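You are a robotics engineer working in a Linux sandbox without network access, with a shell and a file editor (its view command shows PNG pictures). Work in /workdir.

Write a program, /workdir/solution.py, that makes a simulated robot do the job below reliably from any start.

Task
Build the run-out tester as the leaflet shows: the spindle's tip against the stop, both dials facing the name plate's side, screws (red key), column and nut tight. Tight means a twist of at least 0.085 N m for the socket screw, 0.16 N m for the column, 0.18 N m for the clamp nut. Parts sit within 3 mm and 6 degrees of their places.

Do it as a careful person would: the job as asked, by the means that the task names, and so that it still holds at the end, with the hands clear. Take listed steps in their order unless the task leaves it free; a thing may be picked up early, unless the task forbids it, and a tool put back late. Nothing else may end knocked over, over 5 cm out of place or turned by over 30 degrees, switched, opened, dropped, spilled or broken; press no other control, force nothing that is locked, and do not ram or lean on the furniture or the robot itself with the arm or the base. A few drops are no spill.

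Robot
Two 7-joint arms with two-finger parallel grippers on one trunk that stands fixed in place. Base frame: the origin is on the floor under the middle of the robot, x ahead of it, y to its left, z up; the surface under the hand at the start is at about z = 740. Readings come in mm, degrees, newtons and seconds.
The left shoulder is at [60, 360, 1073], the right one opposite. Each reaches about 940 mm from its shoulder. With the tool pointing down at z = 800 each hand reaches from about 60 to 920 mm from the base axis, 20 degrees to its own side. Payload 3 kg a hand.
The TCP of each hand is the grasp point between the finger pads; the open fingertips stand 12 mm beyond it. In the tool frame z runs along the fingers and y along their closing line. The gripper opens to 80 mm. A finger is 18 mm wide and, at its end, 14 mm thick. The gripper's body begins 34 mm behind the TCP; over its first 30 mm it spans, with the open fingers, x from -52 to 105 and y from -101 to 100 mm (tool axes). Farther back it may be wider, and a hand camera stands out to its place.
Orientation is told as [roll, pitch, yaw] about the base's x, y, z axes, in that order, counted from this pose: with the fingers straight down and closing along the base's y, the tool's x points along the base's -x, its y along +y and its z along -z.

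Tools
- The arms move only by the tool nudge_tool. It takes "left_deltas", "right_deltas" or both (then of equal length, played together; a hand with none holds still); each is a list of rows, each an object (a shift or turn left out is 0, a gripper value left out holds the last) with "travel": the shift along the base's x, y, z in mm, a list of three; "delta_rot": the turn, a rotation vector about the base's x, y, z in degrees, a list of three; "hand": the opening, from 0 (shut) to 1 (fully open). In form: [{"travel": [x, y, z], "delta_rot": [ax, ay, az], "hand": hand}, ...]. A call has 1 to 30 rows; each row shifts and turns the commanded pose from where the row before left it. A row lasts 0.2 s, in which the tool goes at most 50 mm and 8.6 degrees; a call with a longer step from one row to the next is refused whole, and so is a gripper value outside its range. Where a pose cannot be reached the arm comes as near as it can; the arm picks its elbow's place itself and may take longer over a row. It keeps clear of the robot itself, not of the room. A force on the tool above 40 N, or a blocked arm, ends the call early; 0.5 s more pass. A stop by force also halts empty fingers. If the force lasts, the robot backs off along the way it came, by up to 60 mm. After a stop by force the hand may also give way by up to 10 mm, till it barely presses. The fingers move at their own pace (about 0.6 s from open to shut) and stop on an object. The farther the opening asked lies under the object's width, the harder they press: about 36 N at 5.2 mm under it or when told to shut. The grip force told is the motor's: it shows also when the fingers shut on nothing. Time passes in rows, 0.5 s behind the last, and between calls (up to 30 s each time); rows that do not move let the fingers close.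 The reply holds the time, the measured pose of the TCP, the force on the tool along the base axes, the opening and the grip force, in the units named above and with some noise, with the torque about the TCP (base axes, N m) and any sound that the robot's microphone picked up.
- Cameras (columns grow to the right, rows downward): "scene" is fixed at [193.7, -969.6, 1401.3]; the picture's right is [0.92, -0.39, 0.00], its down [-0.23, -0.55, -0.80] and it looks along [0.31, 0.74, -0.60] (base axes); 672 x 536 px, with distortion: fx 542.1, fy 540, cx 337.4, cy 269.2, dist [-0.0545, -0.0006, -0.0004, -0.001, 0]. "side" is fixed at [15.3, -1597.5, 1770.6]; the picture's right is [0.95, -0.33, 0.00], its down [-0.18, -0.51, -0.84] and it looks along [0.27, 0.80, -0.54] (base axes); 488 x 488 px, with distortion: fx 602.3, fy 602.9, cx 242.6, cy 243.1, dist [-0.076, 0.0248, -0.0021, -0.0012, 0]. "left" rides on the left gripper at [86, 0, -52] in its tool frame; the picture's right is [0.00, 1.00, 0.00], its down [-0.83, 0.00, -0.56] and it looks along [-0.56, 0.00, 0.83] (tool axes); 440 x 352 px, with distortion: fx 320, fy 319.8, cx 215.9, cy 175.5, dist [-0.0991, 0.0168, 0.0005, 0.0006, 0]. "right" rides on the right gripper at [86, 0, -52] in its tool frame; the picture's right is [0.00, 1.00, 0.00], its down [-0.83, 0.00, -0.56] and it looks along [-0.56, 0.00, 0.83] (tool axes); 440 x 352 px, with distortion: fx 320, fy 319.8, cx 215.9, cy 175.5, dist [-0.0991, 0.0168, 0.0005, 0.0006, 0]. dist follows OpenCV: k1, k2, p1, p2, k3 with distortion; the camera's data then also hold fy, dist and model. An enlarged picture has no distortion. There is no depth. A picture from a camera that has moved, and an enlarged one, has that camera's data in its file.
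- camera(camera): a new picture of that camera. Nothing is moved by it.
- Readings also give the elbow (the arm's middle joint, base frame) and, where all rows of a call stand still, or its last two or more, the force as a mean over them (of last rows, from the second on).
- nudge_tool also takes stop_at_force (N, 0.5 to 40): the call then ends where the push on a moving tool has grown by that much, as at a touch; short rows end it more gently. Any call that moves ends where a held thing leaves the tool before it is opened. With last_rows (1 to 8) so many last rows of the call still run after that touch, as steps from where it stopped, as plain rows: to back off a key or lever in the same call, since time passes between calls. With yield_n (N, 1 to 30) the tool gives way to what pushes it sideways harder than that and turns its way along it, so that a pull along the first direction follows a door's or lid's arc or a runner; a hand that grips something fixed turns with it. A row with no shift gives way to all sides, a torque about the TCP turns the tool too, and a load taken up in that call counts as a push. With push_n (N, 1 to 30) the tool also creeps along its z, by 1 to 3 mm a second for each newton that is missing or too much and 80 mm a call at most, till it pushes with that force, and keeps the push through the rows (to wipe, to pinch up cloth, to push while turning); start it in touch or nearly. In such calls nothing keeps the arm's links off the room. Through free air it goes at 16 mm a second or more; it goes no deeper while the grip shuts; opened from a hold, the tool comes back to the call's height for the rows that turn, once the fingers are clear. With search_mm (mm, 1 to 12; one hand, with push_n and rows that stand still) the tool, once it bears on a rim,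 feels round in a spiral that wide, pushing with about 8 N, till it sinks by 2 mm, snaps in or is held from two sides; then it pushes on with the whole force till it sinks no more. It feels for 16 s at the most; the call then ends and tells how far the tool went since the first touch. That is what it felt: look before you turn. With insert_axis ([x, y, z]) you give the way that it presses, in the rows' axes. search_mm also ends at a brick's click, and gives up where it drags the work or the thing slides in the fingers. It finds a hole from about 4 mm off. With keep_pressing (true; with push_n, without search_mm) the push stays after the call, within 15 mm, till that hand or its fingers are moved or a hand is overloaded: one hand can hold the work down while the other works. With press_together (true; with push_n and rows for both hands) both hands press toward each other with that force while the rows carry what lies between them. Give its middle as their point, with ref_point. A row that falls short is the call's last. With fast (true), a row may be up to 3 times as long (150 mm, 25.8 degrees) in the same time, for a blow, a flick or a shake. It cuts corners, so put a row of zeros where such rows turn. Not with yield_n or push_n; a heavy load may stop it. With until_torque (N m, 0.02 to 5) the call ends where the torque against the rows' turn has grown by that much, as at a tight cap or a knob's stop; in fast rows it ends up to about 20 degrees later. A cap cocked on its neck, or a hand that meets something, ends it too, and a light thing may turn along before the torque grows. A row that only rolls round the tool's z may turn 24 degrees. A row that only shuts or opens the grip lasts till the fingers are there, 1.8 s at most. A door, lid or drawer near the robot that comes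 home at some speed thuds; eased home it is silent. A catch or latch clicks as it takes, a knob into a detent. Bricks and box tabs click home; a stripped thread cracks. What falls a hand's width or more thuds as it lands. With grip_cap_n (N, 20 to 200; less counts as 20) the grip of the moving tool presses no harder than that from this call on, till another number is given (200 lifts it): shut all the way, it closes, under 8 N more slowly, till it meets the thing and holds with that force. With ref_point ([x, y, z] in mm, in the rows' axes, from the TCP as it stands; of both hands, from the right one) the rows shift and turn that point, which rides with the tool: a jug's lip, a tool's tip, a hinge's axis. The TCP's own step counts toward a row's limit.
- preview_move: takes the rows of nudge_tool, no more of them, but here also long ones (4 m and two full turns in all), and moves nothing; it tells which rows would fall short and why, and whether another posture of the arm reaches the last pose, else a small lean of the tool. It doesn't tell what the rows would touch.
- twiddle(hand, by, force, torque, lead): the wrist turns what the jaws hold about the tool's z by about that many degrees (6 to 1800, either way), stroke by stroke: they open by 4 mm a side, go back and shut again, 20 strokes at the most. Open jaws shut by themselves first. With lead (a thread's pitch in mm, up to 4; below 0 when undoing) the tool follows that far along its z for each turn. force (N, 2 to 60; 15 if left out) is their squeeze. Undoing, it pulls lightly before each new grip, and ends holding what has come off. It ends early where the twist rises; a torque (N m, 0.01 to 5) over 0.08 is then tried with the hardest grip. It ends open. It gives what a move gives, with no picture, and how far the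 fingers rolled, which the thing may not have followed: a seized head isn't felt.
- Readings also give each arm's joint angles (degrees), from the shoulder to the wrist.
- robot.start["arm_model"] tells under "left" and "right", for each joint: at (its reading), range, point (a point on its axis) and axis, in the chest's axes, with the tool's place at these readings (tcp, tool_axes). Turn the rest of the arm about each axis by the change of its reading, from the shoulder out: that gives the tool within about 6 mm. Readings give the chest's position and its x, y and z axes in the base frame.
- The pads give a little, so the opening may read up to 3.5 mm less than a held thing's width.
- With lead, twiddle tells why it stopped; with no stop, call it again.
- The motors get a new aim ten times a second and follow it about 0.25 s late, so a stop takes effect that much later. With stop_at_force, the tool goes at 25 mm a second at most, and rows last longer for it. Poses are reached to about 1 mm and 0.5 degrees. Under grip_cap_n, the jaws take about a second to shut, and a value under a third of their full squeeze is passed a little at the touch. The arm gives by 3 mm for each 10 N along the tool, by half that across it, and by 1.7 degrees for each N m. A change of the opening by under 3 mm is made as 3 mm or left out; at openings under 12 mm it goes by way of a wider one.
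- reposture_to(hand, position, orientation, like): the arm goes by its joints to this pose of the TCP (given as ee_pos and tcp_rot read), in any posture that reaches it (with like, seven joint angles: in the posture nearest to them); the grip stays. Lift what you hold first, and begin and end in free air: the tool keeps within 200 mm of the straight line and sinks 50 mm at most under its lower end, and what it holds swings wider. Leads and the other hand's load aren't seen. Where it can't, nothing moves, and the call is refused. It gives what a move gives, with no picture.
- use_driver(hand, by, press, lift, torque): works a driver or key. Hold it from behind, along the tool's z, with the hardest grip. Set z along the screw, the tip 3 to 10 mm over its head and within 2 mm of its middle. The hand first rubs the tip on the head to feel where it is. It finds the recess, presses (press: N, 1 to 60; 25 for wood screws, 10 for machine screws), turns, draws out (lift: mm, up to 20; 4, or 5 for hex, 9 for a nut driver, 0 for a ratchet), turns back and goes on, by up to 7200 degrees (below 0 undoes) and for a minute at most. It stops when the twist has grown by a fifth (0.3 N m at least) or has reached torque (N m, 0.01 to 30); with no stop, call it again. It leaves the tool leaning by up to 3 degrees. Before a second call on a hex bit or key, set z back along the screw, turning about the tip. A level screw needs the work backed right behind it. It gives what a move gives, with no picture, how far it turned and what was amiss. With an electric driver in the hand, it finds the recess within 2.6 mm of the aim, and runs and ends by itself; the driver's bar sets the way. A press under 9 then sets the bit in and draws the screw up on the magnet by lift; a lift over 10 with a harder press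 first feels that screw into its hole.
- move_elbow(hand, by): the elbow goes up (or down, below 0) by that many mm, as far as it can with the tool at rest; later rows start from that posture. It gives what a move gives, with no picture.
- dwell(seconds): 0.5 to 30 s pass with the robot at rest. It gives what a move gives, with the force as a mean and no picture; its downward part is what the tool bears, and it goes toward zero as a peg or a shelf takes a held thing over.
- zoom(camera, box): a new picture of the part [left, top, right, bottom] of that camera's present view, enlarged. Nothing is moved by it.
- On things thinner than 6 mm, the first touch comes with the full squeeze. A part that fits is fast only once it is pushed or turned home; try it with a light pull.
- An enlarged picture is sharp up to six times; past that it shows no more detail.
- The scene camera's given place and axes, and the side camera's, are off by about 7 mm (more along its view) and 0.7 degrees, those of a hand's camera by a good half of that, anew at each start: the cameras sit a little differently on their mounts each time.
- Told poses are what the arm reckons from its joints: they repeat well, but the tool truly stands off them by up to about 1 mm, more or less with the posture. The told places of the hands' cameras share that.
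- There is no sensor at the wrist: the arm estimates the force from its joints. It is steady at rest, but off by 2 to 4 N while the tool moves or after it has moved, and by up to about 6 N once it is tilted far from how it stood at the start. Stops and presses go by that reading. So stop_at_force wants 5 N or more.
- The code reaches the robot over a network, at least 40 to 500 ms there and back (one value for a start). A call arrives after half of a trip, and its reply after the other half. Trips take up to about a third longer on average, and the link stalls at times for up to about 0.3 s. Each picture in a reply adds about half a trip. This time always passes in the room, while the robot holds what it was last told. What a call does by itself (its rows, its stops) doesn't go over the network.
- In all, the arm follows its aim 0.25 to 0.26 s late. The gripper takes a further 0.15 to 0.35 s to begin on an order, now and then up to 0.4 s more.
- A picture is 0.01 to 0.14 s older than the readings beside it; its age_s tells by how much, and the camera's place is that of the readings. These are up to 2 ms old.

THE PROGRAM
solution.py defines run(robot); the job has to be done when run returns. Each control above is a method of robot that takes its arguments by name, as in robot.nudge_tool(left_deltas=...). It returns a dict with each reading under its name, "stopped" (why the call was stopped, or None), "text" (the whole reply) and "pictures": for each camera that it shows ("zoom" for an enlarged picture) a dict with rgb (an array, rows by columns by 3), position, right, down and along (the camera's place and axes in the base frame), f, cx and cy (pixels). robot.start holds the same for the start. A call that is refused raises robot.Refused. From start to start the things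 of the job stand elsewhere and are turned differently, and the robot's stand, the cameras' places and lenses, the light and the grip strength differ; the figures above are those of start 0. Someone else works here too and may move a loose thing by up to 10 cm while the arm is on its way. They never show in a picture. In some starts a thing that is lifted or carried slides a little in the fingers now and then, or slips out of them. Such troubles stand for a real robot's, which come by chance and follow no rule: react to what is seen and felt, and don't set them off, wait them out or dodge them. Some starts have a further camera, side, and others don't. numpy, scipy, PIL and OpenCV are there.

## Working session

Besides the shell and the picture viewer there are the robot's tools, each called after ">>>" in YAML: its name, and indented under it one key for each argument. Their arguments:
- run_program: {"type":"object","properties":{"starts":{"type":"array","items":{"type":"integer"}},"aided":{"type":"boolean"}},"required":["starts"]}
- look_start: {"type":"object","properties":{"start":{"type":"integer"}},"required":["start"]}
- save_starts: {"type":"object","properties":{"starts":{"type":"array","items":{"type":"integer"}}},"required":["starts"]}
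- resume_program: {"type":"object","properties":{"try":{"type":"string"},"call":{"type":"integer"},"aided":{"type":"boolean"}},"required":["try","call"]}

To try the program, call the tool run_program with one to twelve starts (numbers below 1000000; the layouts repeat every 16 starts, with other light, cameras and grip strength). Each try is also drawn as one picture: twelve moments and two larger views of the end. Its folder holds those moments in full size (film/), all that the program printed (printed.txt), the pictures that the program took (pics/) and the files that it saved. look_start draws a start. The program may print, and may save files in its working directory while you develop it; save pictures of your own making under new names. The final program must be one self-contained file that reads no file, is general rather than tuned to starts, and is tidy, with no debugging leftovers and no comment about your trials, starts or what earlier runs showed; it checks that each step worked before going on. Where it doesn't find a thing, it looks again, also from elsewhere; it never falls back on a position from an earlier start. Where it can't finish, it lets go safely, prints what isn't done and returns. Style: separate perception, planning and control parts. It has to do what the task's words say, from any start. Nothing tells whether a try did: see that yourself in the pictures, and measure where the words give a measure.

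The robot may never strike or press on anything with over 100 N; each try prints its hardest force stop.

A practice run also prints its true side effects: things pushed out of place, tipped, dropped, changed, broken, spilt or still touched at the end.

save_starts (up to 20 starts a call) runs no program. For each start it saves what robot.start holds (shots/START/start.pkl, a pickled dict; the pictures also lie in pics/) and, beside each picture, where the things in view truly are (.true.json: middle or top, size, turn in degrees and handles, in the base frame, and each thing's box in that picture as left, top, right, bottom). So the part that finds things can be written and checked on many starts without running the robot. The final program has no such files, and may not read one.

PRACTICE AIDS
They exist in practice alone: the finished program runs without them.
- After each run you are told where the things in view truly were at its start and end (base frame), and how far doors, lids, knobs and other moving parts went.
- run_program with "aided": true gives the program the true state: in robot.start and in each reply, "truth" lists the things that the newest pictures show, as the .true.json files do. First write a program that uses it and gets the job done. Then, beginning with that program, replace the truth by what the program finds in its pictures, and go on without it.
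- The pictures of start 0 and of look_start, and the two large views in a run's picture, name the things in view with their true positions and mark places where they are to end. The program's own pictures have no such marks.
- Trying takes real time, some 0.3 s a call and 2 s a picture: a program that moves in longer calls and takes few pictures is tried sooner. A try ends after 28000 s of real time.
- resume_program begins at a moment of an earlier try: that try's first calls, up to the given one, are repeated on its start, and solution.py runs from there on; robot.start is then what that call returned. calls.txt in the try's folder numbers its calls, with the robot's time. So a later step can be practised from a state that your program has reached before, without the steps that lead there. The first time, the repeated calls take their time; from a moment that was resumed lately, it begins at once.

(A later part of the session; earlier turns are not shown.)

```bash
cd /workdir && cat src/70_control.py src/75_motion.py src/85_handling.py
```

```text
# ======================================================================================
# Control: the two arms
# ======================================================================================

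SIDES = ("left", "right")
FULL_OPENING = 80.0
CAMERA_IN_TOOL = pose((86, 0, -52), frame((-0.5623, 0, 0.8269), Y))


class Arm:
    """One arm: its last readings, the pose that it was last told, and the part that it holds."""

    def __init__(self, side, start):
        self.side, self.sign = side, 1 if side == "left" else -1
        chest = pose(start["chest position"], np.array(start["chest axes"], float).T)
        self.chain = Chain(start["arm_model"][side], chest)
        self.load = self.hold = self.pinch = None
        self.read(start)
        self.aim = self.T
        self.camera = Camera(apply(inverse(self.T), start["pictures"][side]["position"]))

    def read(self, reply):
        get = lambda name: np.array(reply[f"{self.side}_{name}"], float)
        self.T = pose(get("ee_pos"), Rotation.from_euler("xyz", get("tcp_rot"), degrees=True).as_matrix() @ DOWN)
        self.joints, self.force, self.torque = get("joint angles"), get("contact_force"), get("wrist_torque")
        self.width = float(get("grip_width"))
        if self.load:
            self.load.T = self.T @ self.hold

    def holds(self, part, T=None):
        """Notes which part the hand holds, if any, and where that is now."""
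        self.load = part
        if part:
            part.T, self.hold = T, inverse(self.T) @ T

    @property
    def grasp(self):
        return Grasp(inverse(self.hold), self.pinch, 0, True)

    @property
    def hand(self):
        return Thing(hand_kind(round(self.width)), self.T)


def rows_of(poses):
    """The rows that lead through poses. The robot takes shifts in tenths of a millimetre."""
    travels = np.diff([(T[:3, 3] - poses[0][:3, 3]).round(1) for T in poses], axis=0).round(1)
    return [{"travel": travel.tolist(), "delta_rot": rotvec(b[:3, :3] @ a[:3, :3].T).round(4).tolist()}
            for travel, a, b in zip(travels, poses, poses[1:])]


class Rig:
    """The robot's controls, with the arms' state kept up to date."""

    def __init__(self, robot):
        self.robot = robot
        self.arms = [Arm(side, robot.start) for side in SIDES]

    def other(self, arm):
        return self.arms[arm is self.arms[0]]

    def call(self, tool, **arguments):
        try:
            reply = getattr(self.robot, tool)(**arguments)
        except self.robot.Refused as refusal:
            raise Failure(f"{tool} was refused: {refusal}") from refusal
        if "left_ee_pos" in reply:
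            for arm in self.arms:
                arm.read(reply)
        return reply

    def work(self, tool, arm, **arguments):
        """Calls a control that moves an arm by itself."""
        reply = self.call(tool, hand=arm.side, **arguments)
        arm.aim = arm.T
        return reply

    def swing(self, arm, T, posture):
        """Turns the joints evenly to a pose, and to the posture there that is nearest to the one given."""
        angles = Rotation.from_matrix(T[:3, :3] @ DOWN).as_euler("xyz", degrees=True)
        reply = self.work("reposture_to", arm, position=T[:3, 3].tolist(), orientation=angles.tolist(), like=posture.tolist())
        if reply["stopped"] or gap(arm.T, T)[0] > 6:
            raise Failure(f"the {arm.side} arm did not arrive ({reply['stopped']})")
        arm.aim = T

    def play(self, arm, path, opening=None, **options):
        """Sends poses as rows, 30 a call; returns the last reply, which may tell of a stop."""
        for first in range(0, len(path), 30):
            poses = [arm.aim] + path[first:first + 30]
            rows = rows_of(poses)
            if opening is not None:
                rows[0]["hand"] = float(np.clip(opening / FULL_OPENING, 0, 1))
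            arm.aim = poses[-1]
            reply = self.call("nudge_tool", **{arm.side + "_deltas": rows}, **options)
            astray = opening is None and (np.array(gap(arm.aim, arm.T)) > (2.5, 1.2)).any() and np.linalg.norm(arm.force) < 6
            if "on the row's line" in reply["text"]:
                arm.aim = min((T for a, b in zip(poses, poses[1:]) for T in [a] + glide(a, b, step=0.2, turn_step=0.5)),
                              key=lambda T: sum(gap(T, arm.T)))
            elif reply["stopped"] or astray or "push_n" in options:
                arm.aim = arm.T
            if reply["stopped"]:
                break
        return reply

    def grip(self, arm, opening):
        return self.play(arm, [arm.aim], opening)

    def allows(self, arm, path):
        """Whether the robot itself finds a path in reach."""
        poses = [arm.aim] + path[::-1][::len(path) // 30 + 1][::-1]
        return "every row is in reach" in self.call("preview_move", **{arm.side + "_deltas": rows_of(poses)})["text"]
# ======================================================================================
# Control: moves through the room
# ======================================================================================

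BERTH = 14.0        # the room that a travelling hand keeps round itself
CRUISE_Z = 812.0    # it stays above this height, and so above any lying part that has not been seen
LEVELS = (0, 830, 865, 900, 935, 970, 1020, 1070)      # the heights at which it may swing across


def swing_stops(poses):
    """The numbers of the poses that a swing is sent to: the robot takes it in one go only if it is fairly straight."""
    points = np.array(poses)[:, :3, 3]
    stray = np.linalg.norm(points - np.linspace(points[0], points[-1], len(points)), axis=1).max()
    sink = points[[0, -1], 2].min() - points[:, 2].min()
    return [-1] if stray < 170 and sink < 35 else [len(poses) // 2, -1]


class Mover:
    """Takes the hands from pose to pose without touching anything."""

    def __init__(self, rig, world):
        self.rig, self.world = rig, world

    def room(self, arm, *but):
        """The room that everything but its own load leaves an arm."""
        other = self.rig.other(arm)
        things = [thing for thing in self.world.things(arm.load, *but) if thing.kind.colour != SOFT]
        return Room(things + self.world.unseen() + [other.hand], other.chain.links(other.joints))

    @staticmethod
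    def clearance(room, arm, T):
        free = room.around(hand_shape(arm.width), T, BERTH)
        return min(free, room.around(arm.load.shape, T @ arm.hold, BERTH)) if arm.load else free

    def routes(self, arm, room, goal, like):
        """Clear routes, the lowest first: the pose to rise to, and the postures and poses of the swing from there."""
        chain = arm.chain
        ends = [(T, min(self.clearance(room, arm, T) - 1, 3.0)) for T in (arm.aim, goal)]
        corners = np.vstack([hand_shape(arm.width).corners] + ([apply(arm.hold, arm.load.shape.corners)] if arm.load else []))

        def clear(T):
            away = [np.linalg.norm(T[:2, 3] - end[:2, 3]) + gap(T, end)[1] for end, _ in ends]
            needed = min([BERTH] + [free + 0.25 * distance for distance, (_, free) in zip(away, ends)])
            return (min(away) < 40 or apply(T, corners)[:, 2].min() > CRUISE_Z) and self.clearance(room, arm, T) >= needed

        def way_up(T, q, free, level):
            """The pose and the posture at a level over an end. A load is lifted away from the bench's edge."""
            ways = [Z + 0.7 * X] if arm.load and T is arm.aim and self.world.near_edge(T[:3, 3]) else []
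            outward = unit((T[:3, 3] - chain.shoulder) * (1, 1, 0))
            for way in ways + [Z, Z + 0.6 * outward] + [Z - 1.5 * T[:3, 2]] * int(T[2, 2] < 0.2):
                path = glide(T, shifted(T, way * max(level - T[2, 3], 0) / way[2]), 16)
                top = chain.trace(q, [T] + path[::-3][::-1])
                if top is not None and all(self.clearance(room, arm, P) >= free for P in path):
                    return path[-1], top
            return None

        for level in LEVELS:
            if level and level < min(arm.aim[2, 3], goal[2, 3]) + 10:
                continue
            tops = [way_up(T, q, free, level) for (T, free), q in zip(ends, (arm.joints, like))]
            if all(tops):
                (start, first), (end, last) = tops
                postures = np.linspace(first, last, 2 + int(np.max(np.abs(last - first) / (1.5, 1.5, 2, 2, 5, 5, 7))))
                poses = chain.forward(postures)[0]
                if all(map(clear, poses)) and all(room.around_links(chain.links(q)) > 0 for q in postures[::-4]):
                    yield start, postures, [*poses[:-1], end]

    def travel(self, arm, goal, like=None, then=None):
        """Goes to a pose, in a posture much like the one given; makes sure that the pose then is in reach from there."""
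        room = self.room(arm)
        like = room.posture(arm.chain, goal) if like is None else like
        if like is None:
            raise Failure("a pose is out of reach")
        route = next(self.routes(arm, room, goal, like), None)
        if route is None:
            raise Failure("no clear way was found")
        start, postures, poses = route
        self.go_straight(arm, start)
        for stop in swing_stops(poses):
            self.rig.swing(arm, poses[stop], postures[stop])
        self.go_straight(arm, goal)
        if then is not None and not self.rig.allows(arm, glide(arm.aim, then)):
            raise Failure("the last stretch is out of reach")

    def go_straight(self, arm, goal):
        if max(gap(arm.aim, goal)) > 0.5 and not (self.slide(arm, goal, 40.0) and gap(arm.T, goal)[0] < 6):
            raise Failure(f"the {arm.side} arm did not arrive")

    def slide(self, arm, goal, step=15.0, force=None):
        """Goes straight to a pose, step mm a row, or till it meets that force; tells whether it got there."""
        options = {"stop_at_force": force} if force else {}
        return not self.rig.play(arm, glide(arm.aim, goal, step=step), **options)["stopped"]

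    def settle(self, arm, goal):
        """Comes down to a pose, and on the way makes up for what the arm stands off its aim."""
        for rise in (3, 0):
            lag = arm.aim @ inverse(arm.T)
            self.slide(arm, shifted(lag @ goal, rise * Z), 6.0)

    def rise(self, arm):
        """Lifts the hand straight up till it and its load are clear of everything."""
        room = self.room(arm)
        heights = [z for z in range(20, 160, 10) if self.clearance(room, arm, shifted(arm.aim, z * Z)) > 10]
        return self.slide(arm, shifted(arm.aim, (heights[0] if heights else 60) * Z), 12.0)

    def get_clear(self, arm):
        """Lifts a hand out from among the things, if it is there."""
        if self.clearance(self.room(arm), arm, arm.T) < 4:
            arm.aim = arm.T
            self.rise(arm)

    def park(self, arm):
        """Takes an arm up and out of the other's way."""
        posture = np.array([-20, -45, 0, 130, 0, 95, np.clip(arm.joints[6], -135, 45)])
        if np.abs(arm.joints - posture)[:6].max() > 15:
            self.travel(arm, arm.chain.forward(posture[None])[0][0], posture)
# ======================================================================================
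# Control: taking parts, passing them from hand to hand, and laying them down
# ======================================================================================

FROM_THE_OPEN = 9.0     # about what a plan costs at most for a part that lies in the open


class Handler:
    def __init__(self, rig, world, mover, eyes):
        self.rig, self.world, self.mover, self.eyes = rig, world, mover, eyes
        self.planner = Planner(world, rig.arms)
        self.shunned = []

    def fetch(self, part, goals, rise, coaxial=False):
        """Gets a part into a hand that can put it at one of the goals, and returns that hand's arm."""
        for arm in self.rig.arms:
            if arm.load is part:
                if (arm.grasp.coaxial or not coaxial) and self.planner.put(arm, goals, rise):
                    return arm
                plan = self.planner.pass_on(arm, goals, rise, coaxial)
                if plan:
                    return self.hand_over(part, plan)
            if arm.load:
                self.put_down(arm)
        plan = self.uncover(part, goals, rise, coaxial)
        self.pick(part, plan.take)
        return self.hand_over(part, plan) if plan.give else plan.take.arm

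    def uncover(self, part, goals, rise, coaxial):
        """Finds a part and moves what is in the way, or the part itself, till there is a good plan for it."""
        moved = []
        while len(moved) < 5:
            self.eyes.locate(part)
            others = [other for other in self.world.loose() if other.T is not None and other not in moved + [part]
                      and other.kind is not KEY]
            on_top = lying_on(part, others)
            if on_top:
                moved.append(on_top[0])
                self.eyes.locate(on_top[0])
                self.lay_aside(on_top[0])
                continue
            plan = self.planner.plan(part, goals, rise, coaxial, self.shunned)
            if plan and (plan.cost < FROM_THE_OPEN + 2 or part in moved):
                return plan
            limit = plan.cost - FROM_THE_OPEN if plan else np.inf
            neighbours = [] if plan else [other for other in sorted(others, key=part.distance_to) if part.distance_to(other) < 40]
            nuisance = next((each for each in [part] + neighbours if moved.count(each) < 2 and self.lay_aside(each, limit)), None)
            if nuisance:
                moved.append(nuisance)
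            elif plan:
                return plan
            else:
                break
        raise Failure(f"no grasp of the {part.kind.name} was found")

    def lay_aside(self, part, limit=np.inf):
        """Moves a part into the open; tells whether there was a way to that costs less than limit."""
        plan = self.planner.aside(part, self.shunned)
        if plan is None or plan.cost > limit:
            return False
        self.pick(part, plan.take)
        self.lay_down(plan.put)
        return True

    def pick(self, part, contact):
        arm = contact.arm
        self.mover.park(self.rig.other(arm))
        self.rig.grip(arm, contact.opening)
        self.mover.travel(arm, backed(contact.T, STAND_OFF), contact.posture, contact.T)
        before = part.T
        self.eyes.sight(arm, part)
        self.world.set_down(part)
        self.close_in(part, contact, shifted(contact.T, (part.T @ inverse(before) @ contact.T - contact.T)[:3, 3]))
        self.mover.rise(arm)
        self.check_hold(arm)
        if not contact.grasp.rough:
            self.eyes.in_hand(arm)

    def close_in(self, part, contact, T):
        """Goes straight in to the tool pose T and shuts the jaws on the part."""
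        arm, width = contact.arm, contact.grasp.width
        self.mover.slide(arm, backed(T, 22))
        self.mover.slide(arm, shifted(T, (arm.aim[:3, 3] - arm.T[:3, 3]) * (1, 1, 0)), 4.0, 10.0)
        if gap(arm.T, T)[0] < 3:
            self.rig.grip(arm, 0)
            if (2 if contact.grasp.rough else width - 3.8) < arm.width < width + 2.5:
                missed = apply(inverse(arm.T), T[:3, 3]) * (1, 0, 1)
                arm.pinch = arm.width if contact.grasp.rough else width
                return arm.holds(part, arm.T @ pose(missed) @ inverse(contact.grasp.T))
            self.rig.grip(arm, contact.opening)
        self.shunned.append((arm, contact.T))
        self.mover.slide(arm, backed(arm.aim, STAND_OFF))
        raise Failure(f"the {part.kind.name} was missed")

    def check_hold(self, arm):
        """Raises Failure, and notes where to look for the part, if the hand has lost it."""
        part = arm.load
        if arm.width < max(min(arm.pinch - 4.5, 0.5 * arm.pinch), 1.5):
            arm.holds(None)
            part.T = shifted(part.T, (BOARD_Z + 8 - part.centre[2]) * Z)
            raise Failure(f"the {part.kind.name} has slipped out")

    def hand_over(self, part, plan):
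        giver, taker = plan.give.arm, plan.receive.arm
        self.mover.park(taker)
        self.rig.grip(taker, plan.receive.opening)
        self.mover.travel(giver, plan.give.T, plan.give.posture)
        self.check_hold(giver)
        self.eyes.in_hand(giver)
        target = lambda: part.T @ inverse(plan.give.part_pose) @ plan.receive.T
        if self.mover.room(taker, part).around(hand_shape(plan.receive.opening), target(), 2) < 0.5:
            raise Failure(f"the {part.kind.name} has slid in the fingers")
        self.mover.travel(taker, backed(target(), STAND_OFF), plan.receive.posture, target())
        self.check_hold(giver)
        self.eyes.sight(taker, part)
        giver.holds(part, part.T)
        self.close_in(part, plan.receive, target())
        self.let_go(giver, plan.give.opening)
        self.mover.park(giver)
        self.check_hold(taker)
        self.eyes.in_hand(taker)
        return taker

    def let_go(self, arm, opening):
        self.rig.grip(arm, opening)
        arm.holds(None)
        self.mover.slide(arm, backed(arm.aim, 15), 5.0)
        self.mover.slide(arm, backed(arm.aim, STAND_OFF - 15))

    def lay_down(self, contact):
        arm = contact.arm
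        self.mover.travel(arm, shifted(contact.T, 30 * Z), contact.posture, contact.T)
        self.mover.slide(arm, shifted(contact.T, 12 * Z))
        self.mover.slide(arm, shifted(contact.T, -0.5 * Z), 2.0, 6.0)
        self.let_go(arm, contact.opening)

    def put_down(self, arm):
        """Lays what a hand holds in the open."""
        self.mover.park(self.rig.other(arm))
        contact = self.planner.put(arm, resting_places(self.world, arm.load), 20)
        if contact is None:
            raise Failure(f"no place was found for the {arm.load.kind.name}")
        self.lay_down(contact)
```

```bash
cd /workdir && cat src/80_looking.py
```

```text
# ======================================================================================
# Perception on the move: where the hands look from, and what they look for
# ======================================================================================

SURE = 0.45     # the least rating at which a part counts as seen from close by
HELD = 0.4      # the least edge score at which a part is taken to be in the hand as expected
IN_PLACE = 0.2  # the least edge score at which the base or a board is taken to be where it was


def camera_pose(point, distance, yaw, pitch):
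    """The tool pose at which its camera looks at a point; at pitch 34 it looks straight down."""
    R = tool_rotation(yaw, pitch)
    return pose(point - R @ apply(CAMERA_IN_TOOL, distance * Z), R)


def ball(centre, radius):
    return centre + radius * directions(24)


class Eyes:
    """Keeps the world up to date by the hands' cameras."""

    def __init__(self, rig, world, mover):
        self.rig, self.world, self.mover = rig, world, mover

    def view(self, arm, points=None):
        """A picture by an arm's camera; with points, enlarged to hold just them."""
        if points is None:
            picture = self.rig.call("camera", camera=arm.side)["pictures"][arm.side]
        else:
            lens = self.rig.robot.start["pictures"][arm.side]
            size = np.array(np.shape(lens["rgb"])[1::-1])
            q = apply(inverse(arm.T @ CAMERA_IN_TOOL @ arm.camera.mount), points)
            pixels = np.clip(q[:, :2] / np.maximum(q[:, 2:], 20) * lens["f"] + (lens["cx"], lens["cy"]), 0, size)
            half = size / 2 * np.clip(((np.ptp(pixels, axis=0) + 10) / size).max(), 1 / 6, 1)
            middle = np.clip((pixels.min(0) + pixels.max(0)) / 2, half, size - half)
            box = np.rint([*(middle - half), *(middle + half)]).astype(int).tolist()
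            picture = self.rig.call("zoom", camera=arm.side, box=box)["pictures"]["zoom"]
        return View(picture, arm.camera, [arm.hand, self.rig.other(arm).hand])

    def arm_for(self, point):
        """The arm that is to look at a point: an empty one on that side. The other gets out of its way."""
        arm = min(self.rig.arms, key=lambda each: 1000 * bool(each.load) + abs(point[1] - 300 * each.sign)
                  + 0.25 * np.linalg.norm(each.T[:3, 3] - point))
        self.mover.park(self.rig.other(arm))
        return arm

    def go_and_see(self, arm, points, distance, earlier=(), but=(), pitches=(0, 17, -20, -35)):
        """Takes the camera to where it sees most of some points, and from another side than the earlier views."""
        centre, room, options = points.mean(0), self.mover.room(arm), []
        things = [thing for thing in self.world.things(*but) if np.linalg.norm(thing.centre - centre) < thing.shape.radius + 200]
        for yaw, pitch, far in itertools.product(range(0, 360, 30), pitches, (1, 1.3)):
            T = camera_pose(centre, far * distance, yaw, pitch)
            if arm.chain.cramped(T):
                continue
            eye = apply(T, CAMERA_IN_TOOL[:3, 3])
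            hidden = np.any([thing.shape.hides(apply(inverse(thing.T), points), apply(inverse(thing.T), eye), 1.0)
                             for thing in things], axis=0)
            novelty = min([angle_between(eye - centre, view.eye - centre) for view in earlier] + [50])
            options.append((3 * np.mean(hidden) - novelty / 25 + gap(arm.T, T)[1] / 220 + 2 * far - min(pitch, 0) / 25, T))
        tried = []
        for cost, T in sorted(options, key=lambda option: option[0]):
            if len(tried) < 6 and self.mover.clearance(room, arm, T) >= BERTH:
                q = room.posture(arm.chain, T)
                tried += [] if q is None else [(cost + arm.chain.strain(q), T)]
        for _, T in sorted(tried, key=lambda option: option[0]):
            with contextlib.suppress(Failure):
                return self.mover.travel(arm, T)
        raise Failure("a place cannot be looked at")

    def views_of(self, arm, points, distance, count, enlarged=False, but=()):
        views = []
        for _ in range(count):
            self.go_and_see(arm, points, distance, views, but)
            views.append(self.view(arm, points if enlarged else None))
        return views

    def overview(self, arm, point, distance, pitch=34):
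        """A wide picture of a point, as nearly from above, or at that pitch, as the arm's reach allows."""
        goals = [camera_pose(np.array(point, float), distance, 0, pitch - less) for less in (0, 10, 20, 30)]
        easy = [T for T in goals if any(arm.chain.strain(arm.chain.postures(T)[:1]) < 1)]
        self.mover.travel(arm, (easy + goals[-1:])[0])
        return self.view(arm)

    # ---- the first look round

    def survey(self):
        """Finds the boards, the base and the things behind them, and learns how the cameras sit."""
        world, arms = self.world, self.rig.arms
        views = [self.overview(arm, (520, 290 * arm.sign, TABLE_Z), 520) for arm in arms]
        for view in views:
            view.camera.balance(view.rgb)
        views += [self.overview(arm, (770, 300 * arm.sign, TABLE_Z), 600, pitch=2) for arm in arms]
        self.find_boards(views)
        self.find_scenery(views)
        self.find_base(views)
        close = []
        for board in world.boards:
            arm = self.arm_for(board.centre)
            close.append([self.overview(arm, board.T[:3, 3], 420)])
            for _ in range(2):
                self.go_and_see(arm, apply(board.T, rectangle((-80, 80), (-80, 80), 60)), 380, close[-1], pitches=(6,))
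                close[-1].append(self.view(arm))
        for arm in arms[::1 if arm is arms[0] else -1]:
            self.mover.park(self.rig.other(arm))
            views += self.views_of(arm, apply(world.base.T, rectangle((-80, 80), (-60, 60), 1)), 260, 3)
        self.calibrate(views + close[0] + close[1])
        for board in world.boards:
            missing = [part for part in world.parts if HOME[part.kind] is board.kind]
            near = lambda points: world.on_bench(points) & (board.shape.distance(apply(inverse(board.T), points)) < 110)
            self.find(missing, min(close, key=lambda three: np.linalg.norm(three[0].eye - board.centre)), near)

    def find_boards(self, views):
        for x in (400, 640, None):
            boards = []
            for _ in range(2):
                boards += filter(None, [find_fixture(VEE_BOARD, views, BOARD_Z, np.arange(0, 180, 2.5), boards)])
            if len(boards) == 2:
                self.world.boards = boards
                return
            if x:
                views += [self.overview(arm, (x, 260 * arm.sign, TABLE_Z), 560) for arm in self.rig.arms]
        raise Failure("the boards with the parts were not found")

    def find_scenery(self, views):
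        boards = self.world.boards
        leaflet = find_fixture(LEAFLET, views, TABLE_Z, np.arange(-125, -54, 2.5), boards)
        cloth = find_cloth(views, min(board.centre[0] for board in boards) + 60)
        self.world.scenery = list(filter(None, (leaflet, cloth)))

    def find_base(self, views):
        between = np.mean([board.T[:3, 3] for board in self.world.boards], axis=0)
        for shift in ((0, 0, 0), (80, 0, 0), (-80, 0, 0), (0, 150, 0), (0, -150, 0)):
            views.append(self.overview(self.arm_for(between + shift), between + shift, 480))
            base = find_fixture(BASE, views[-1:], BASE_Z, np.arange(0, 180, 3), self.world.boards)
            if base and base.score > 1.3 and views[-1].inside(views[-1].project(base.T[:3, 3]), 70):
                self.world.base.T = base.T
                return
        raise Failure("the base was not found")

    def calibrate(self, views):
        """Fits the base, the boards and the cameras' mounts to all views together."""
        world = self.world
        for reaches in ((10, 7, 5, 4, 3), (4, 3, 2, 1.5, 1.2)):
            things = [world.base] + world.boards
            priors = [lying_flat(pose((*thing.T[:2, 3], z), thing.T[:3, :3]))
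                      for thing, z in zip(things, (BASE_Z, BOARD_Z, BOARD_Z))]
            fit(things, views, reaches, things, priors, [arm.camera for arm in self.rig.arms], stride=2)
            world.base.T = identify([world.base], [BASE], views)[0].T
            world.boards = identify(world.boards, [VEE_BOARD, GAUGE_BOARD], views)
        for thing in world.scenery:
            if thing.kind is LEAFLET:
                fit([thing], views, (10, 6, 4, 2), world.things(), [lying_flat(thing.T)])

    # ---- loose parts

    def evidence(self, views, *but):
        fixtures = [thing for thing in self.world.fixtures if thing.kind.colour != SOFT]
        return Evidence(views, fixtures, self.world.known(*but))

    def find(self, missing, views, allowed):
        evidence = self.evidence(views)
        evidence.find(missing, allowed, self.world.holders)
        for part in missing:
            if part.T is not None:
                self.world.set_down(part)
        return evidence

    def confirm(self, part, point=None):
        """Looks closely at a part, or for it at a point; tells whether it is there. Its neighbours are fitted too."""
        world, kind = self.world, part.kind
        point = part.centre if point is None else point
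        arm, views = self.arm_for(point), []
        target = ball(point, 0.4 * kind.shape.radius) if part.T is None else apply(part.T, some(kind.shape.spots[0], 40))
        for count in (2, 3):
            while len(views) < count:
                self.go_and_see(arm, target, 210 + 0.4 * kind.shape.radius, views, (part,))
                views.append(self.view(arm, ball(point, kind.shape.radius + 22)))
            evidence = self.evidence(views, part)
            rated = [] if part.T is None else [evidence.polish(kind, *evidence.settle(kind, part.T))]
            rated += [(score + 0.15, T) for score, T in (evidence.settle(kind, T, True) for T in world.holders(kind)
                                                         if np.linalg.norm(apply(T, kind.shape.centre) - point) < 15)]
            if not rated or rated[0][0] < SURE + 0.15:
                near = lambda points: np.linalg.norm(points - point, axis=1) < kind.shape.radius + 25
                rated += evidence.search(kind, near, most=2)
            score, T = max(rated, key=lambda entry: entry[0], default=(0, None))
            if score > SURE + 0.1 or score < FOUND - 0.1:
                break
        if score < SURE - 0.1:
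            return False
        part.T, part.score = T, score
        near = [other for other in world.loose() if other.T is not None and other is not self.rig.other(arm).load
                and np.linalg.norm(other.centre - point) < kind.shape.radius + other.shape.radius + 15]
        fit(near, views, (2, 1.2, 0.8), world.things(), [Prior(other.T, (1.5,) * 3, (3,) * 3) for other in near])
        for other in near:
            world.set_down(other)
        return True

    def locate(self, part):
        """Makes sure where a part is; if it is not where it was, searches round there and then everywhere."""
        world = self.world
        if part.T is not None and self.confirm(part):
            return
        spots = [] if part.T is None else [(np.array([*part.centre[:2], BOARD_Z]), 340)]
        part.T, looked_at = None, []
        fixtures = sorted(world.boards + [world.base], key=lambda thing: (thing.kind is not HOME[part.kind], thing.kind is not BASE))
        for thing in fixtures:
            spots += [(thing.T[:3, 3], 380)] + [(p, 270) for p in apply(thing.T, rectangle((-95, 95), (-100, 100), 0))]
        for centre, distance in spots:
            with contextlib.suppress(Failure):
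                views = self.views_of(self.arm_for(centre), centre + rectangle((-60, 60), (-60, 60), 25), distance, 3)
                self.forget_moved(views)
                missing = [part] + [other for other in world.loose() if other.T is None and other is not part]
                evidence = self.find(missing, views, world.on_bench)
                if part.T is not None and self.confirm(part):
                    return
                part.T = None
                for point in evidence.places(part.kind, world.on_bench, 3):
                    if all(np.linalg.norm(point - other) > 15 for other in looked_at):
                        looked_at.append(point)
                        if self.confirm(part, point):
                            return
        raise Failure(f"the {part.kind.name} was not found")

    def forget_moved(self, views):
        """Drops the poses of loose parts that these views would show but do not."""
        for part in self.world.loose():
            if part.T is not None and all(part is not arm.load for arm in self.rig.arms):
                evidence = self.evidence(views, part)
                if evidence.rate(part)[1] > 1.5 and evidence.settle(part.kind, part.T, True)[0] < FOUND - 0.15:
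                    part.T = None

    def sight(self, arm, part):
        """Fits a part to one more look, from where the hand is about to take it."""
        views = [self.view(arm, ball(part.centre, part.shape.radius + 10))]
        seen, others = Thing(part.kind, part.T), self.world.things(part)
        fit([seen], views, (4, 2.5, 1.5, 0.8), others, [Prior(part.T, (0.8,) * 3, (1.2,) * 3)])
        distance, angle = unlike(part.kind, seen.T, part.T)
        score, share = self.evidence(views, part).rate(seen, True)
        if share > 0.25 and (distance > 4 or angle > 8 or score < FOUND - 0.1):
            raise Failure(f"the {part.kind.name} is not where it was")
        part.T, part.score = (seen.T if share > 0.25 else part.T), score

    # ---- parts in the hand, and where they go

    def in_hand(self, arm, views=None):
        """Fits the part that a hand holds; it may have slid or turned between the pads."""
        part, others, axes = arm.load, self.world.things(arm.load), arm.T[:3, :3]
        views = views or [self.view(arm, ball(part.centre, part.shape.radius + 6))]

        def attempt(dx, dz, angle, doubt):
            thing = Thing(part.kind, arm.T @ pose((dx, 0, dz), turn(Y, angle)) @ arm.hold)
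            prior = Prior(thing.T, (0.8 * doubt, 0.2, 0.6 * doubt), (0.3 * doubt, 1.5 * doubt, 0.3), axes, arm.T[:3, 3])
            fit([thing], views, (3, 2, 1.2, 0.7), others, [prior])
            return edge_score(thing, views, others)[0] - 0.01 * np.hypot(dx, dz) - 0.003 * abs(angle) - 0.02 * doubt, thing.T

        rated = [attempt(0, 0, 0, 1), attempt(0, 0, 0, 3)]
        if max(score for score, _ in rated) < HELD:
            rated += [attempt(*start, 3) for start in itertools.product((0, -5, 5), (0, 5), (0, -8, 8, -18, 18))]
        part.score, T = max(rated, key=lambda entry: entry[0])
        arm.holds(part, T)

    def refit(self, fixture, views):
        """Fits the base or a board to some close views."""
        others = self.world.things(fixture)

        def attempt(reaches, doubt):
            seen = Thing(fixture.kind, fixture.T)
            fit([seen], views, reaches, others, [Prior(seen.T, (1.5 * doubt, 1.5 * doubt, 0.5), (0.15, 0.15, 0.6 * doubt))])
            return edge_score(seen, views, others)[0] - 0.01 * doubt, seen.T

        fixture.score, T = max(attempt((4, 2.5, 1.5, 0.8), 1), attempt((10, 7, 4, 2.5, 1.5, 0.8), 5), key=lambda rated: rated[0])
        if fixture.score < IN_PLACE:
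            raise Failure(f"the {fixture.kind.name} is not where it was")
        self.world.move(fixture, T)

    def find_again(self, fixture):
        """Looks for the base or a board that is no longer where it was."""
        world, arm = self.world, self.arm_for(fixture.centre)
        others = [thing for thing in [world.base] + world.boards if thing is not fixture]
        views = [self.overview(arm, fixture.T[:3, 3], 480)]
        found = find_fixture(fixture.kind, views, fixture.T[2, 3], heading(fixture.T[:3, 0]) + np.arange(-60, 61, 3), others)
        if found and np.linalg.norm(found.centre - fixture.centre) < 160:
            world.move(fixture, found.T)
        self.refit(fixture, self.views_of(arm, apply(fixture.T, rectangle((-80, 80), (-60, 60), 1)), 280, 2))

    def offset(self, things, views, point):
        """How far some built-in things stand off their places, near a point."""
        seen = [Thing(thing.kind, thing.T) for thing in things]
        fit(seen, views, (2, 1.2, 0.7), self.world.things(*things) + seen,
            [Prior(thing.T, (0.8, 0.8, 0.3), (0.6,) * 3) for thing in things])
        shifts = [apply(new.T @ inverse(old.T), point) - point for new, old in zip(seen, things)]
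        return np.mean(shifts, axis=0) * (1, 1, 0)

    def line_up(self, arm, fixture, goal, mates):
        """Looks at a held part and at its goal in a fixture's frame; returns the pose that the part is to take."""
        part = arm.load
        corners = apply(part.T, part.shape.corners)
        foot = corners[corners[:, 2] < corners[:, 2].min() + 3].mean(0) - HOVER * Z
        views = [self.view(arm), self.view(arm, np.vstack([corners, ball(foot, 22)]))]
        self.in_hand(arm, views)
        self.refit(fixture, views)
        G = shifted(fixture.T @ goal, self.offset(mates, views, foot) if mates else 0)
        return pose(G[:3, 3], aligning(part.T[:3, 2], G[:3, 2]) @ part.T[:3, :3]) if part.kind.round else G

    def finds_at(self, arm, part, T):
        """Whether a part that the hand has just let go of stands at a pose."""
        part.T = T
        return self.shows(part, [self.view(arm, ball(part.centre, part.shape.radius + 8))])

    def shows(self, part, views):
        """Whether some views bear out a part's pose, as far as they show that place."""
        seen, others = Thing(part.kind, part.T), self.world.things(part)
        fit([seen], views, (3, 2, 1.2), others, [Prior(part.T, (1.0,) * 3, (2.0,) * 3)])
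        part.score, share = edge_score(seen, views, others)
        distance, angle = unlike(part.kind, seen.T, part.T)
        return share < 0.2 or (part.score > 0.22 and distance < 3 and angle < 6)

    def inspect(self, parts):
        """Looks at the tester from three sides; tells for each of some parts whether it is in its place."""
        base = self.world.base
        points = np.vstack([apply(part.T, some(part.shape.spots[0], 12)) for part in parts] +
                           [apply(base.T, rectangle((-80, 80), (-60, 60), 1))])
        views = self.views_of(self.arm_for(base.centre), points, 290, 3, enlarged=True)
        self.refit(base, views)
        return [self.shows(part, views) for part in parts]

    def height_over(self, arm, seat):
        """Measures how far a threaded part stands above its seat."""
        part, base = seat.part, self.world.base
        views = [self.view(arm), self.view(arm, ball(part.centre, part.shape.radius + 12))]
        self.refit(base, views)
        rated, others = [], self.world.things(part)
        for height in np.arange(0, seat.thread.length + 2, 1.5):
            seen = Thing(part.kind, shifted(base.T @ seat.T, height * Z))
            fit([seen], views, (1.5, 1, 0.7), others, [Prior(seen.T, (0.2, 0.2, 1.5), (0.2,) * 3)])
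            rated.append((edge_score(seen, views, others)[0], apply(inverse(base.T), seen.T[:3, 3])[2] - seat.T[2, 3]))
        part.score, height = max(rated)
        part.T = base.T @ shifted(seat.T, max(height, 0) * Z)
        return max(height, 0.0)
```

```bash
cd /workdir && cat src/88_fitting.py src/89_tightening.py src/90_task.py
```

```text
# ======================================================================================
# Control: putting parts in
# ======================================================================================

HOVER = 10.0        # how far a part hangs over the first touch while it is looked at


class Fitter:
    def __init__(self, rig, world, mover, eyes, handler):
        self.rig, self.world, self.mover, self.eyes, self.handler = rig, world, mover, eyes, handler

    def bring(self, part, fixture, goals, entry, mates=(), coaxial=False):
        """Brings a part over one of some poses in a fixture's frame; returns the contact that puts it there."""
        places = lambda: [fixture.T @ T for T in goals]
        for _ in range(4):
            arm = self.handler.fetch(part, places(), entry + HOVER, coaxial)
            contact = self.handler.planner.put(arm, places(), entry + HOVER)
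            if contact is None:
                continue
            self.mover.park(self.rig.other(arm))
            self.mover.travel(arm, shifted(contact.T, (entry + HOVER) * Z), contact.posture, contact.T)
            self.handler.check_hold(arm)
            G = self.eyes.line_up(arm, fixture, inverse(fixture.T) @ contact.part_pose, mates)
            if (np.array(gap(G @ inverse(arm.hold), contact.T)) < (4, 3)).all():
                return replace(contact, grasp=arm.grasp, part_pose=G)
        raise Failure(f"the {part.kind.name} could not be brought to its place")

    def put_in(self, part, seat):
        """Brings a part to its seat and lets it down; returns the contact by which it is still held."""
        mates = [other for other in self.world.built if other.kind in seat.mates]
        contact = self.bring(part, self.world.base, seat.poses(), seat.entry, mates, seat.by_hand)
        if part.kind is VEE:
            self.tip_in(contact)
        self.lower(contact, seat.entry)
        return contact

    def lower(self, contact, entry, slack=1.6):
        """Lets a part down to its place, feeling for the way in where it bears on a rim."""
        arm, part = contact.arm, contact.arm.load
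        left = lambda: arm.T[2, 3] - contact.T[2, 3]
        if left() > entry + 3:
            self.mover.settle(arm, shifted(contact.T, (entry + 3) * Z))
            self.mover.slide(arm, shifted(arm.aim, -(left() + 1) * Z), 2.0, 8.0)
        for _ in range(3):
            self.handler.check_hold(arm)
            before = left()
            if before < slack:
                return
            self.rig.play(arm, [arm.aim] * 3, push_n=12, search_mm=4, insert_axis=[0, 0, -1])
            if left() > before - 1:
                break
        if left() > slack:
            self.mover.slide(arm, shifted(arm.aim, (entry + HOVER - left()) * Z), 4.0)
            raise Failure(f"the {part.kind.name} did not go in")

    def tip_in(self, contact):
        """Sets a vee block into its pocket, which has no lead-in: one corner first, and that into the pocket's corner."""
        arm = contact.arm
        side = max((-1, 1), key=lambda sign: -(contact.part_pose[:3, 0] * sign) @ contact.T[:3, 2])
        corner = np.array([7.0 * side, 15, 0])

        def tool(tilt, inward):
            lean = turn(X, -tilt) @ turn(Y, side * tilt)
            lifted = pose(corner + (-side * inward, -inward, POCKET_DEPTH), lean) @ pose(-corner)
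            return contact.part_pose @ lifted @ contact.grasp.T

        stages = [tool(5, 1.5), tool(5, -1.8), tool(4, -0.6), tool(0, 0), tool(0, 0)]
        self.mover.slide(arm, shifted(stages[0], 7 * Z))
        self.mover.settle(arm, shifted(stages[0], 2 * Z))
        self.mover.slide(arm, shifted(arm.aim, -7 * Z), 1.5, 6.0)
        path = [pose(arm.aim[:3, 3] + (T - stages[0])[:3, 3], T[:3, :3] @ stages[0][:3, :3].T @ arm.aim[:3, :3])
                for A, B in zip(stages, stages[1:]) for T in glide(A, B, 0.6, 1.0)]
        self.rig.play(arm, path, push_n=9, insert_axis=[0, 0, -1])

    def release(self, contact):
        """Lets go of a part at its place and makes sure that it stays there."""
        arm, part = contact.arm, contact.arm.load
        self.handler.let_go(arm, contact.opening)
        if not self.eyes.finds_at(arm, part, contact.part_pose):
            raise Failure(f"the {part.kind.name} does not sit in its place")

    def stow(self, key):
        """Puts the key back into its block."""
        (kind, T), = HOLDERS[KEY]
        board = next(board for board in self.world.boards if board.kind is kind)
        contact = self.bring(key, board, [T], KEY_BLOCK_HEIGHT)
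        self.lower(contact, KEY_BLOCK_HEIGHT)
        self.release(contact)

    def push_home(self, seat):
        """Pushes the spindle along the vees with the shut fingers till its tip meets the stop."""
        base = self.world.base
        arm, posture, touch = self.handler.planner.pusher(seat)
        tool = lambda back, up=0: shifted(base.T @ shifted(touch, back * X), up * Z)
        self.mover.park(self.rig.other(arm))
        self.rig.grip(arm, 0)
        self.mover.travel(arm, tool(PUSH_RUN_UP, STAND_OFF), posture, tool(PUSH_RUN_UP))
        self.eyes.refit(base, [self.eyes.view(arm)])
        self.mover.slide(arm, tool(PUSH_RUN_UP, 15))
        self.mover.slide(arm, tool(PUSH_RUN_UP), 3.0, 8.0)
        short = lambda: (arm.T - tool(0))[:3, 3] @ base.T[:3, 0]
        for _ in range(3):
            if abs(arm.T[2, 3] - tool(0)[2, 3]) < 2 and short() > 0.3:
                self.mover.slide(arm, shifted(arm.aim, -(short() + 1.5) * base.T[:3, 0]), 0.5, 6.0)
        arrived = short() < 0.8
        self.mover.slide(arm, tool(5), 2.0)
        self.mover.slide(arm, tool(5, STAND_OFF))
        seat.part.T = base.T @ seat.T
        if not arrived:
            raise Failure("the spindle did not slide to the stop")
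# ======================================================================================
# Control: tightening
# ======================================================================================

SEATED = 1.5        # how far a threaded part may seem to stand above its seat and yet be down


class Tightener:
    def __init__(self, rig, world, mover, eyes, fitter):
        self.rig, self.world, self.mover, self.eyes, self.fitter = rig, world, mover, eyes, fitter
        self.planner = fitter.handler.planner

    def drive(self, seat, key):
        """Runs a socket screw down with the key and tightens it."""
        screw, base = seat.part, self.world.base
        for _ in range(8):
            if any(arm.load is key and not arm.grasp.coaxial for arm in self.rig.arms):
                self.fitter.stow(key)
            head = apply(inverse(base.T) @ screw.T, screw.shape.corners[:, 2].max() * Z)
            goals = [pose(head, turn(Z, yaw)) for yaw in range(0, 360, 30)]
            contact = self.fitter.bring(key, base, goals, 0, coaxial=True)
            arm = contact.arm
            self.mover.settle(arm, shifted(contact.T, 5 * Z))
            reply = self.rig.work("use_driver", arm, by=3600, press=10, lift=5, torque=3 * seat.thread.twist)
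            self.mover.slide(arm, backed(arm.aim, 16), 4.0)
            self.fitter.handler.check_hold(arm)
            if self.eyes.height_over(arm, seat) < SEATED and "twist" in (reply["stopped"] or ""):
                return
        raise Failure("a socket screw did not get tight")

    def start_thread(self, contact):
        """Turns a part that has just been set on its thread for as far as there is room, so that the thread takes."""
        arm, room = contact.arm, self.mover.room(contact.arm)
        about = arm.load.T[:3, 3]
        path = arc(arm.aim, about, -90, 6)
        path = list(itertools.takewhile(lambda T: room.around(hand_shape(contact.opening), T, 3) > 2, path))
        while path and arm.chain.trace(arm.joints, path) is None:
            path = path[:-2]
        if path:
            self.rig.play(arm, path, until_torque=0.25)

    def turn_down(self, seat):
        """Screws the column or the nut down between the fingers, stroke by stroke, and tightens it."""
        part, thread, base = seat.part, seat.thread, self.world.base
        arm, posture, start, span = self.planner.strokes(part, thread)
        self.mover.park(self.rig.other(arm))
        self.rig.grip(arm, thread.opening)
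        self.mover.travel(arm, backed(start, STAND_OFF), posture, start)
        left = self.eyes.height_over(arm, seat)
        start = pose(apply(part.T, thread.grip_height * Z), start[:3, :3])
        self.mover.slide(arm, backed(start, 8), 4.0, 10.0)
        self.mover.settle(arm, start)
        lowest = shifted(arm.aim, -left * Z)
        tight, spare = False, 900
        try:
            while not tight and spare > 0:
                turned, stopped = self.stroke(arm, shifted(lowest, left * Z), span, thread, 10, thread.twist)
                spare -= (span if stopped else turned) if left < SEATED or stopped else 0
                left = max(0.0, left - thread.pitch * turned / 360)
                if stopped:
                    for _ in range(2):
                        self.stroke(arm, shifted(lowest, left * Z), span, thread, thread.pace, 1.6 * thread.twist)
                    tight = self.stroke(arm, shifted(lowest, left * Z), 40, thread, 3, 1.1 * thread.twist)[1]
        finally:
            self.fitter.handler.let_go(arm, thread.opening)
        if self.eyes.height_over(arm, seat) > SEATED or not tight:
            raise Failure(f"the {part.kind.name} did not get tight")

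    def stroke(self, arm, start, span, thread, pace, twist):
        """Takes a new grip at a pose and turns clockwise, pace degrees a row, till the twist has grown by so much.

        The hand comes to the pose the same way round, so that the joints' friction does not count as twist.
        Returns how far it turned, and whether the twist stopped it."""
        before = arc(start, start[:3, 3], 4, 4)[-1]
        if self.rig.play(arm, glide(arm.aim, before, turn_step=20) + [start])["stopped"]:
            raise Failure("the hand met something while it took a new grip")
        self.rig.grip(arm, 0)
        if abs(arm.width - thread.width + 1) > 3:
            raise Failure("the fingers did not get their grip")
        reply = self.rig.play(arm, arc(arm.aim, arm.aim[:3, 3], -span, pace), until_torque=twist)
        turned = gap(start, arm.T)[1]
        self.rig.grip(arm, thread.opening)
        return turned, bool(reply["stopped"])
# ======================================================================================
# The job
# ======================================================================================

ATTEMPTS = 6        # at each step


class Job:
    """Works through the leaflet. What comes next follows from what is done, so a step that comes undone is repeated."""

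    def __init__(self, robot):
        self.rig, self.world = Rig(robot), World()
        self.mover = Mover(self.rig, self.world)
        self.eyes = Eyes(self.rig, self.world, self.mover)
        self.handler = Handler(self.rig, self.world, self.mover, self.eyes)
        self.fitter = Fitter(self.rig, self.world, self.mover, self.eyes, self.handler)
        self.tightener = Tightener(self.rig, self.world, self.mover, self.eyes, self.fitter)
        self.steps = leaflet_steps()
        self.surveyed = self.key_out = self.inspected = False
        self.tried = Counter()

    @property
    def key(self):
        return self.world.loose(KEY)[0]

    def open_steps(self):
        """What is still to do, in order: (words, action, its arguments)."""
        if not self.surveyed:
            yield "find the base and the parts", self.survey, ()
        for seats in self.steps:
            for seat in seats:
                if seat.part is None:
                    yield f"put in the {seat.kind.name}", self.put, (seat,)
            for seat in seats:
                if not seat.finished and (seat.thread or seat.kind is SPINDLE):
                    words = f"tighten the {seat.kind.name}" if seat.thread else "push the spindle against the stop"
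                    yield words, self.finish, (seat,)
            if seats[0].kind is SCREW and self.key_out:
                yield "put the key back", self.stow_key, ()
        if not self.inspected:
            yield "check the finished tester", self.inspect, ()

    def run(self):
        failures = Counter()
        for words, action, arguments in iter(lambda: next(self.open_steps(), None), None):
            try:
                action(*arguments)
            except Failure as failure:
                print(f"Could not {words}: {failure}.")
                failures[action, arguments] += 1
                if failures[action, arguments] >= ATTEMPTS:
                    break
                self.recover(failures[action, arguments])
        self.withdraw()
        undone = [words for words, _, _ in self.open_steps()]
        print("Not done: " + "; ".join(undone) + "." if undone else "The run-out tester is built.")

    # ---- the steps

    def survey(self):
        self.eyes.survey()
        self.surveyed = True

    def put(self, seat):
        held = [arm.load for arm in self.rig.arms]
        part = min(self.world.loose(seat.kind), key=lambda each: (each not in held, self.tried[each], each.T is None))
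        self.tried[part] += 1
        contact = self.fitter.put_in(part, seat)
        if seat.by_hand:
            self.tightener.start_thread(contact)
        self.fitter.release(contact)
        self.note(seat, part)

    def finish(self, seat):
        if seat.kind is SPINDLE:
            self.fitter.push_home(seat)
        elif seat.by_hand:
            self.tightener.turn_down(seat)
        else:
            self.key_out = True
            self.tightener.drive(seat, self.key)
        seat.finished = True

    def stow_key(self):
        self.fitter.stow(self.key)
        self.key_out = False

    def inspect(self):
        self.audit()
        self.inspected = len(list(self.open_steps())) == 1
        if not self.inspected:
            raise Failure("a part has left its place")

    def note(self, seat, part):
        """Notes which part, if any, is in a seat."""
        seat.part, seat.finished = part, False
        self.world.built = [seat.part for seats in self.steps for seat in seats if seat.part]

    # ---- when something has gone wrong

    def audit(self):
        """Looks whether the parts that are only put in are still in their seats."""
        seats = [seat for seats in self.steps for seat in seats if seat.part and not (seat.thread and seat.finished)]
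        for seat, there in zip(seats, self.eyes.inspect([seat.part for seat in seats])):
            if not there:
                self.note(seat, None)

    def recover(self, failures):
        """Gets the hands clear and the picture of the bench right again; the more failures, the more thoroughly."""
        for arm in self.rig.arms:
            with contextlib.suppress(Failure):
                if arm.load:
                    self.handler.check_hold(arm)
            with contextlib.suppress(Failure):
                self.mover.get_clear(arm)
        for fixture in [self.world.base] + self.world.boards if self.surveyed else ():
            with contextlib.suppress(Failure):
                if fixture.score < IN_PLACE:
                    self.eyes.find_again(fixture)
        for arm in self.rig.arms:
            with contextlib.suppress(Failure):
                if arm.load and failures % 2 == 0:
                    self.empty(arm)

    def empty(self, arm):
        if arm.load.kind is KEY:
            self.fitter.stow(arm.load)
        else:
            self.handler.put_down(arm)

    def withdraw(self):
        """Lays down what the hands still hold, and takes them up and away."""
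        for arm in self.rig.arms:
            with contextlib.suppress(Failure):
                self.mover.get_clear(arm)
                if arm.load:
                    self.handler.check_hold(arm)
                    self.empty(arm)
        for arm in self.rig.arms:
            with contextlib.suppress(Failure):
                self.mover.park(arm)


def run(robot):
    Job(robot).run()
```

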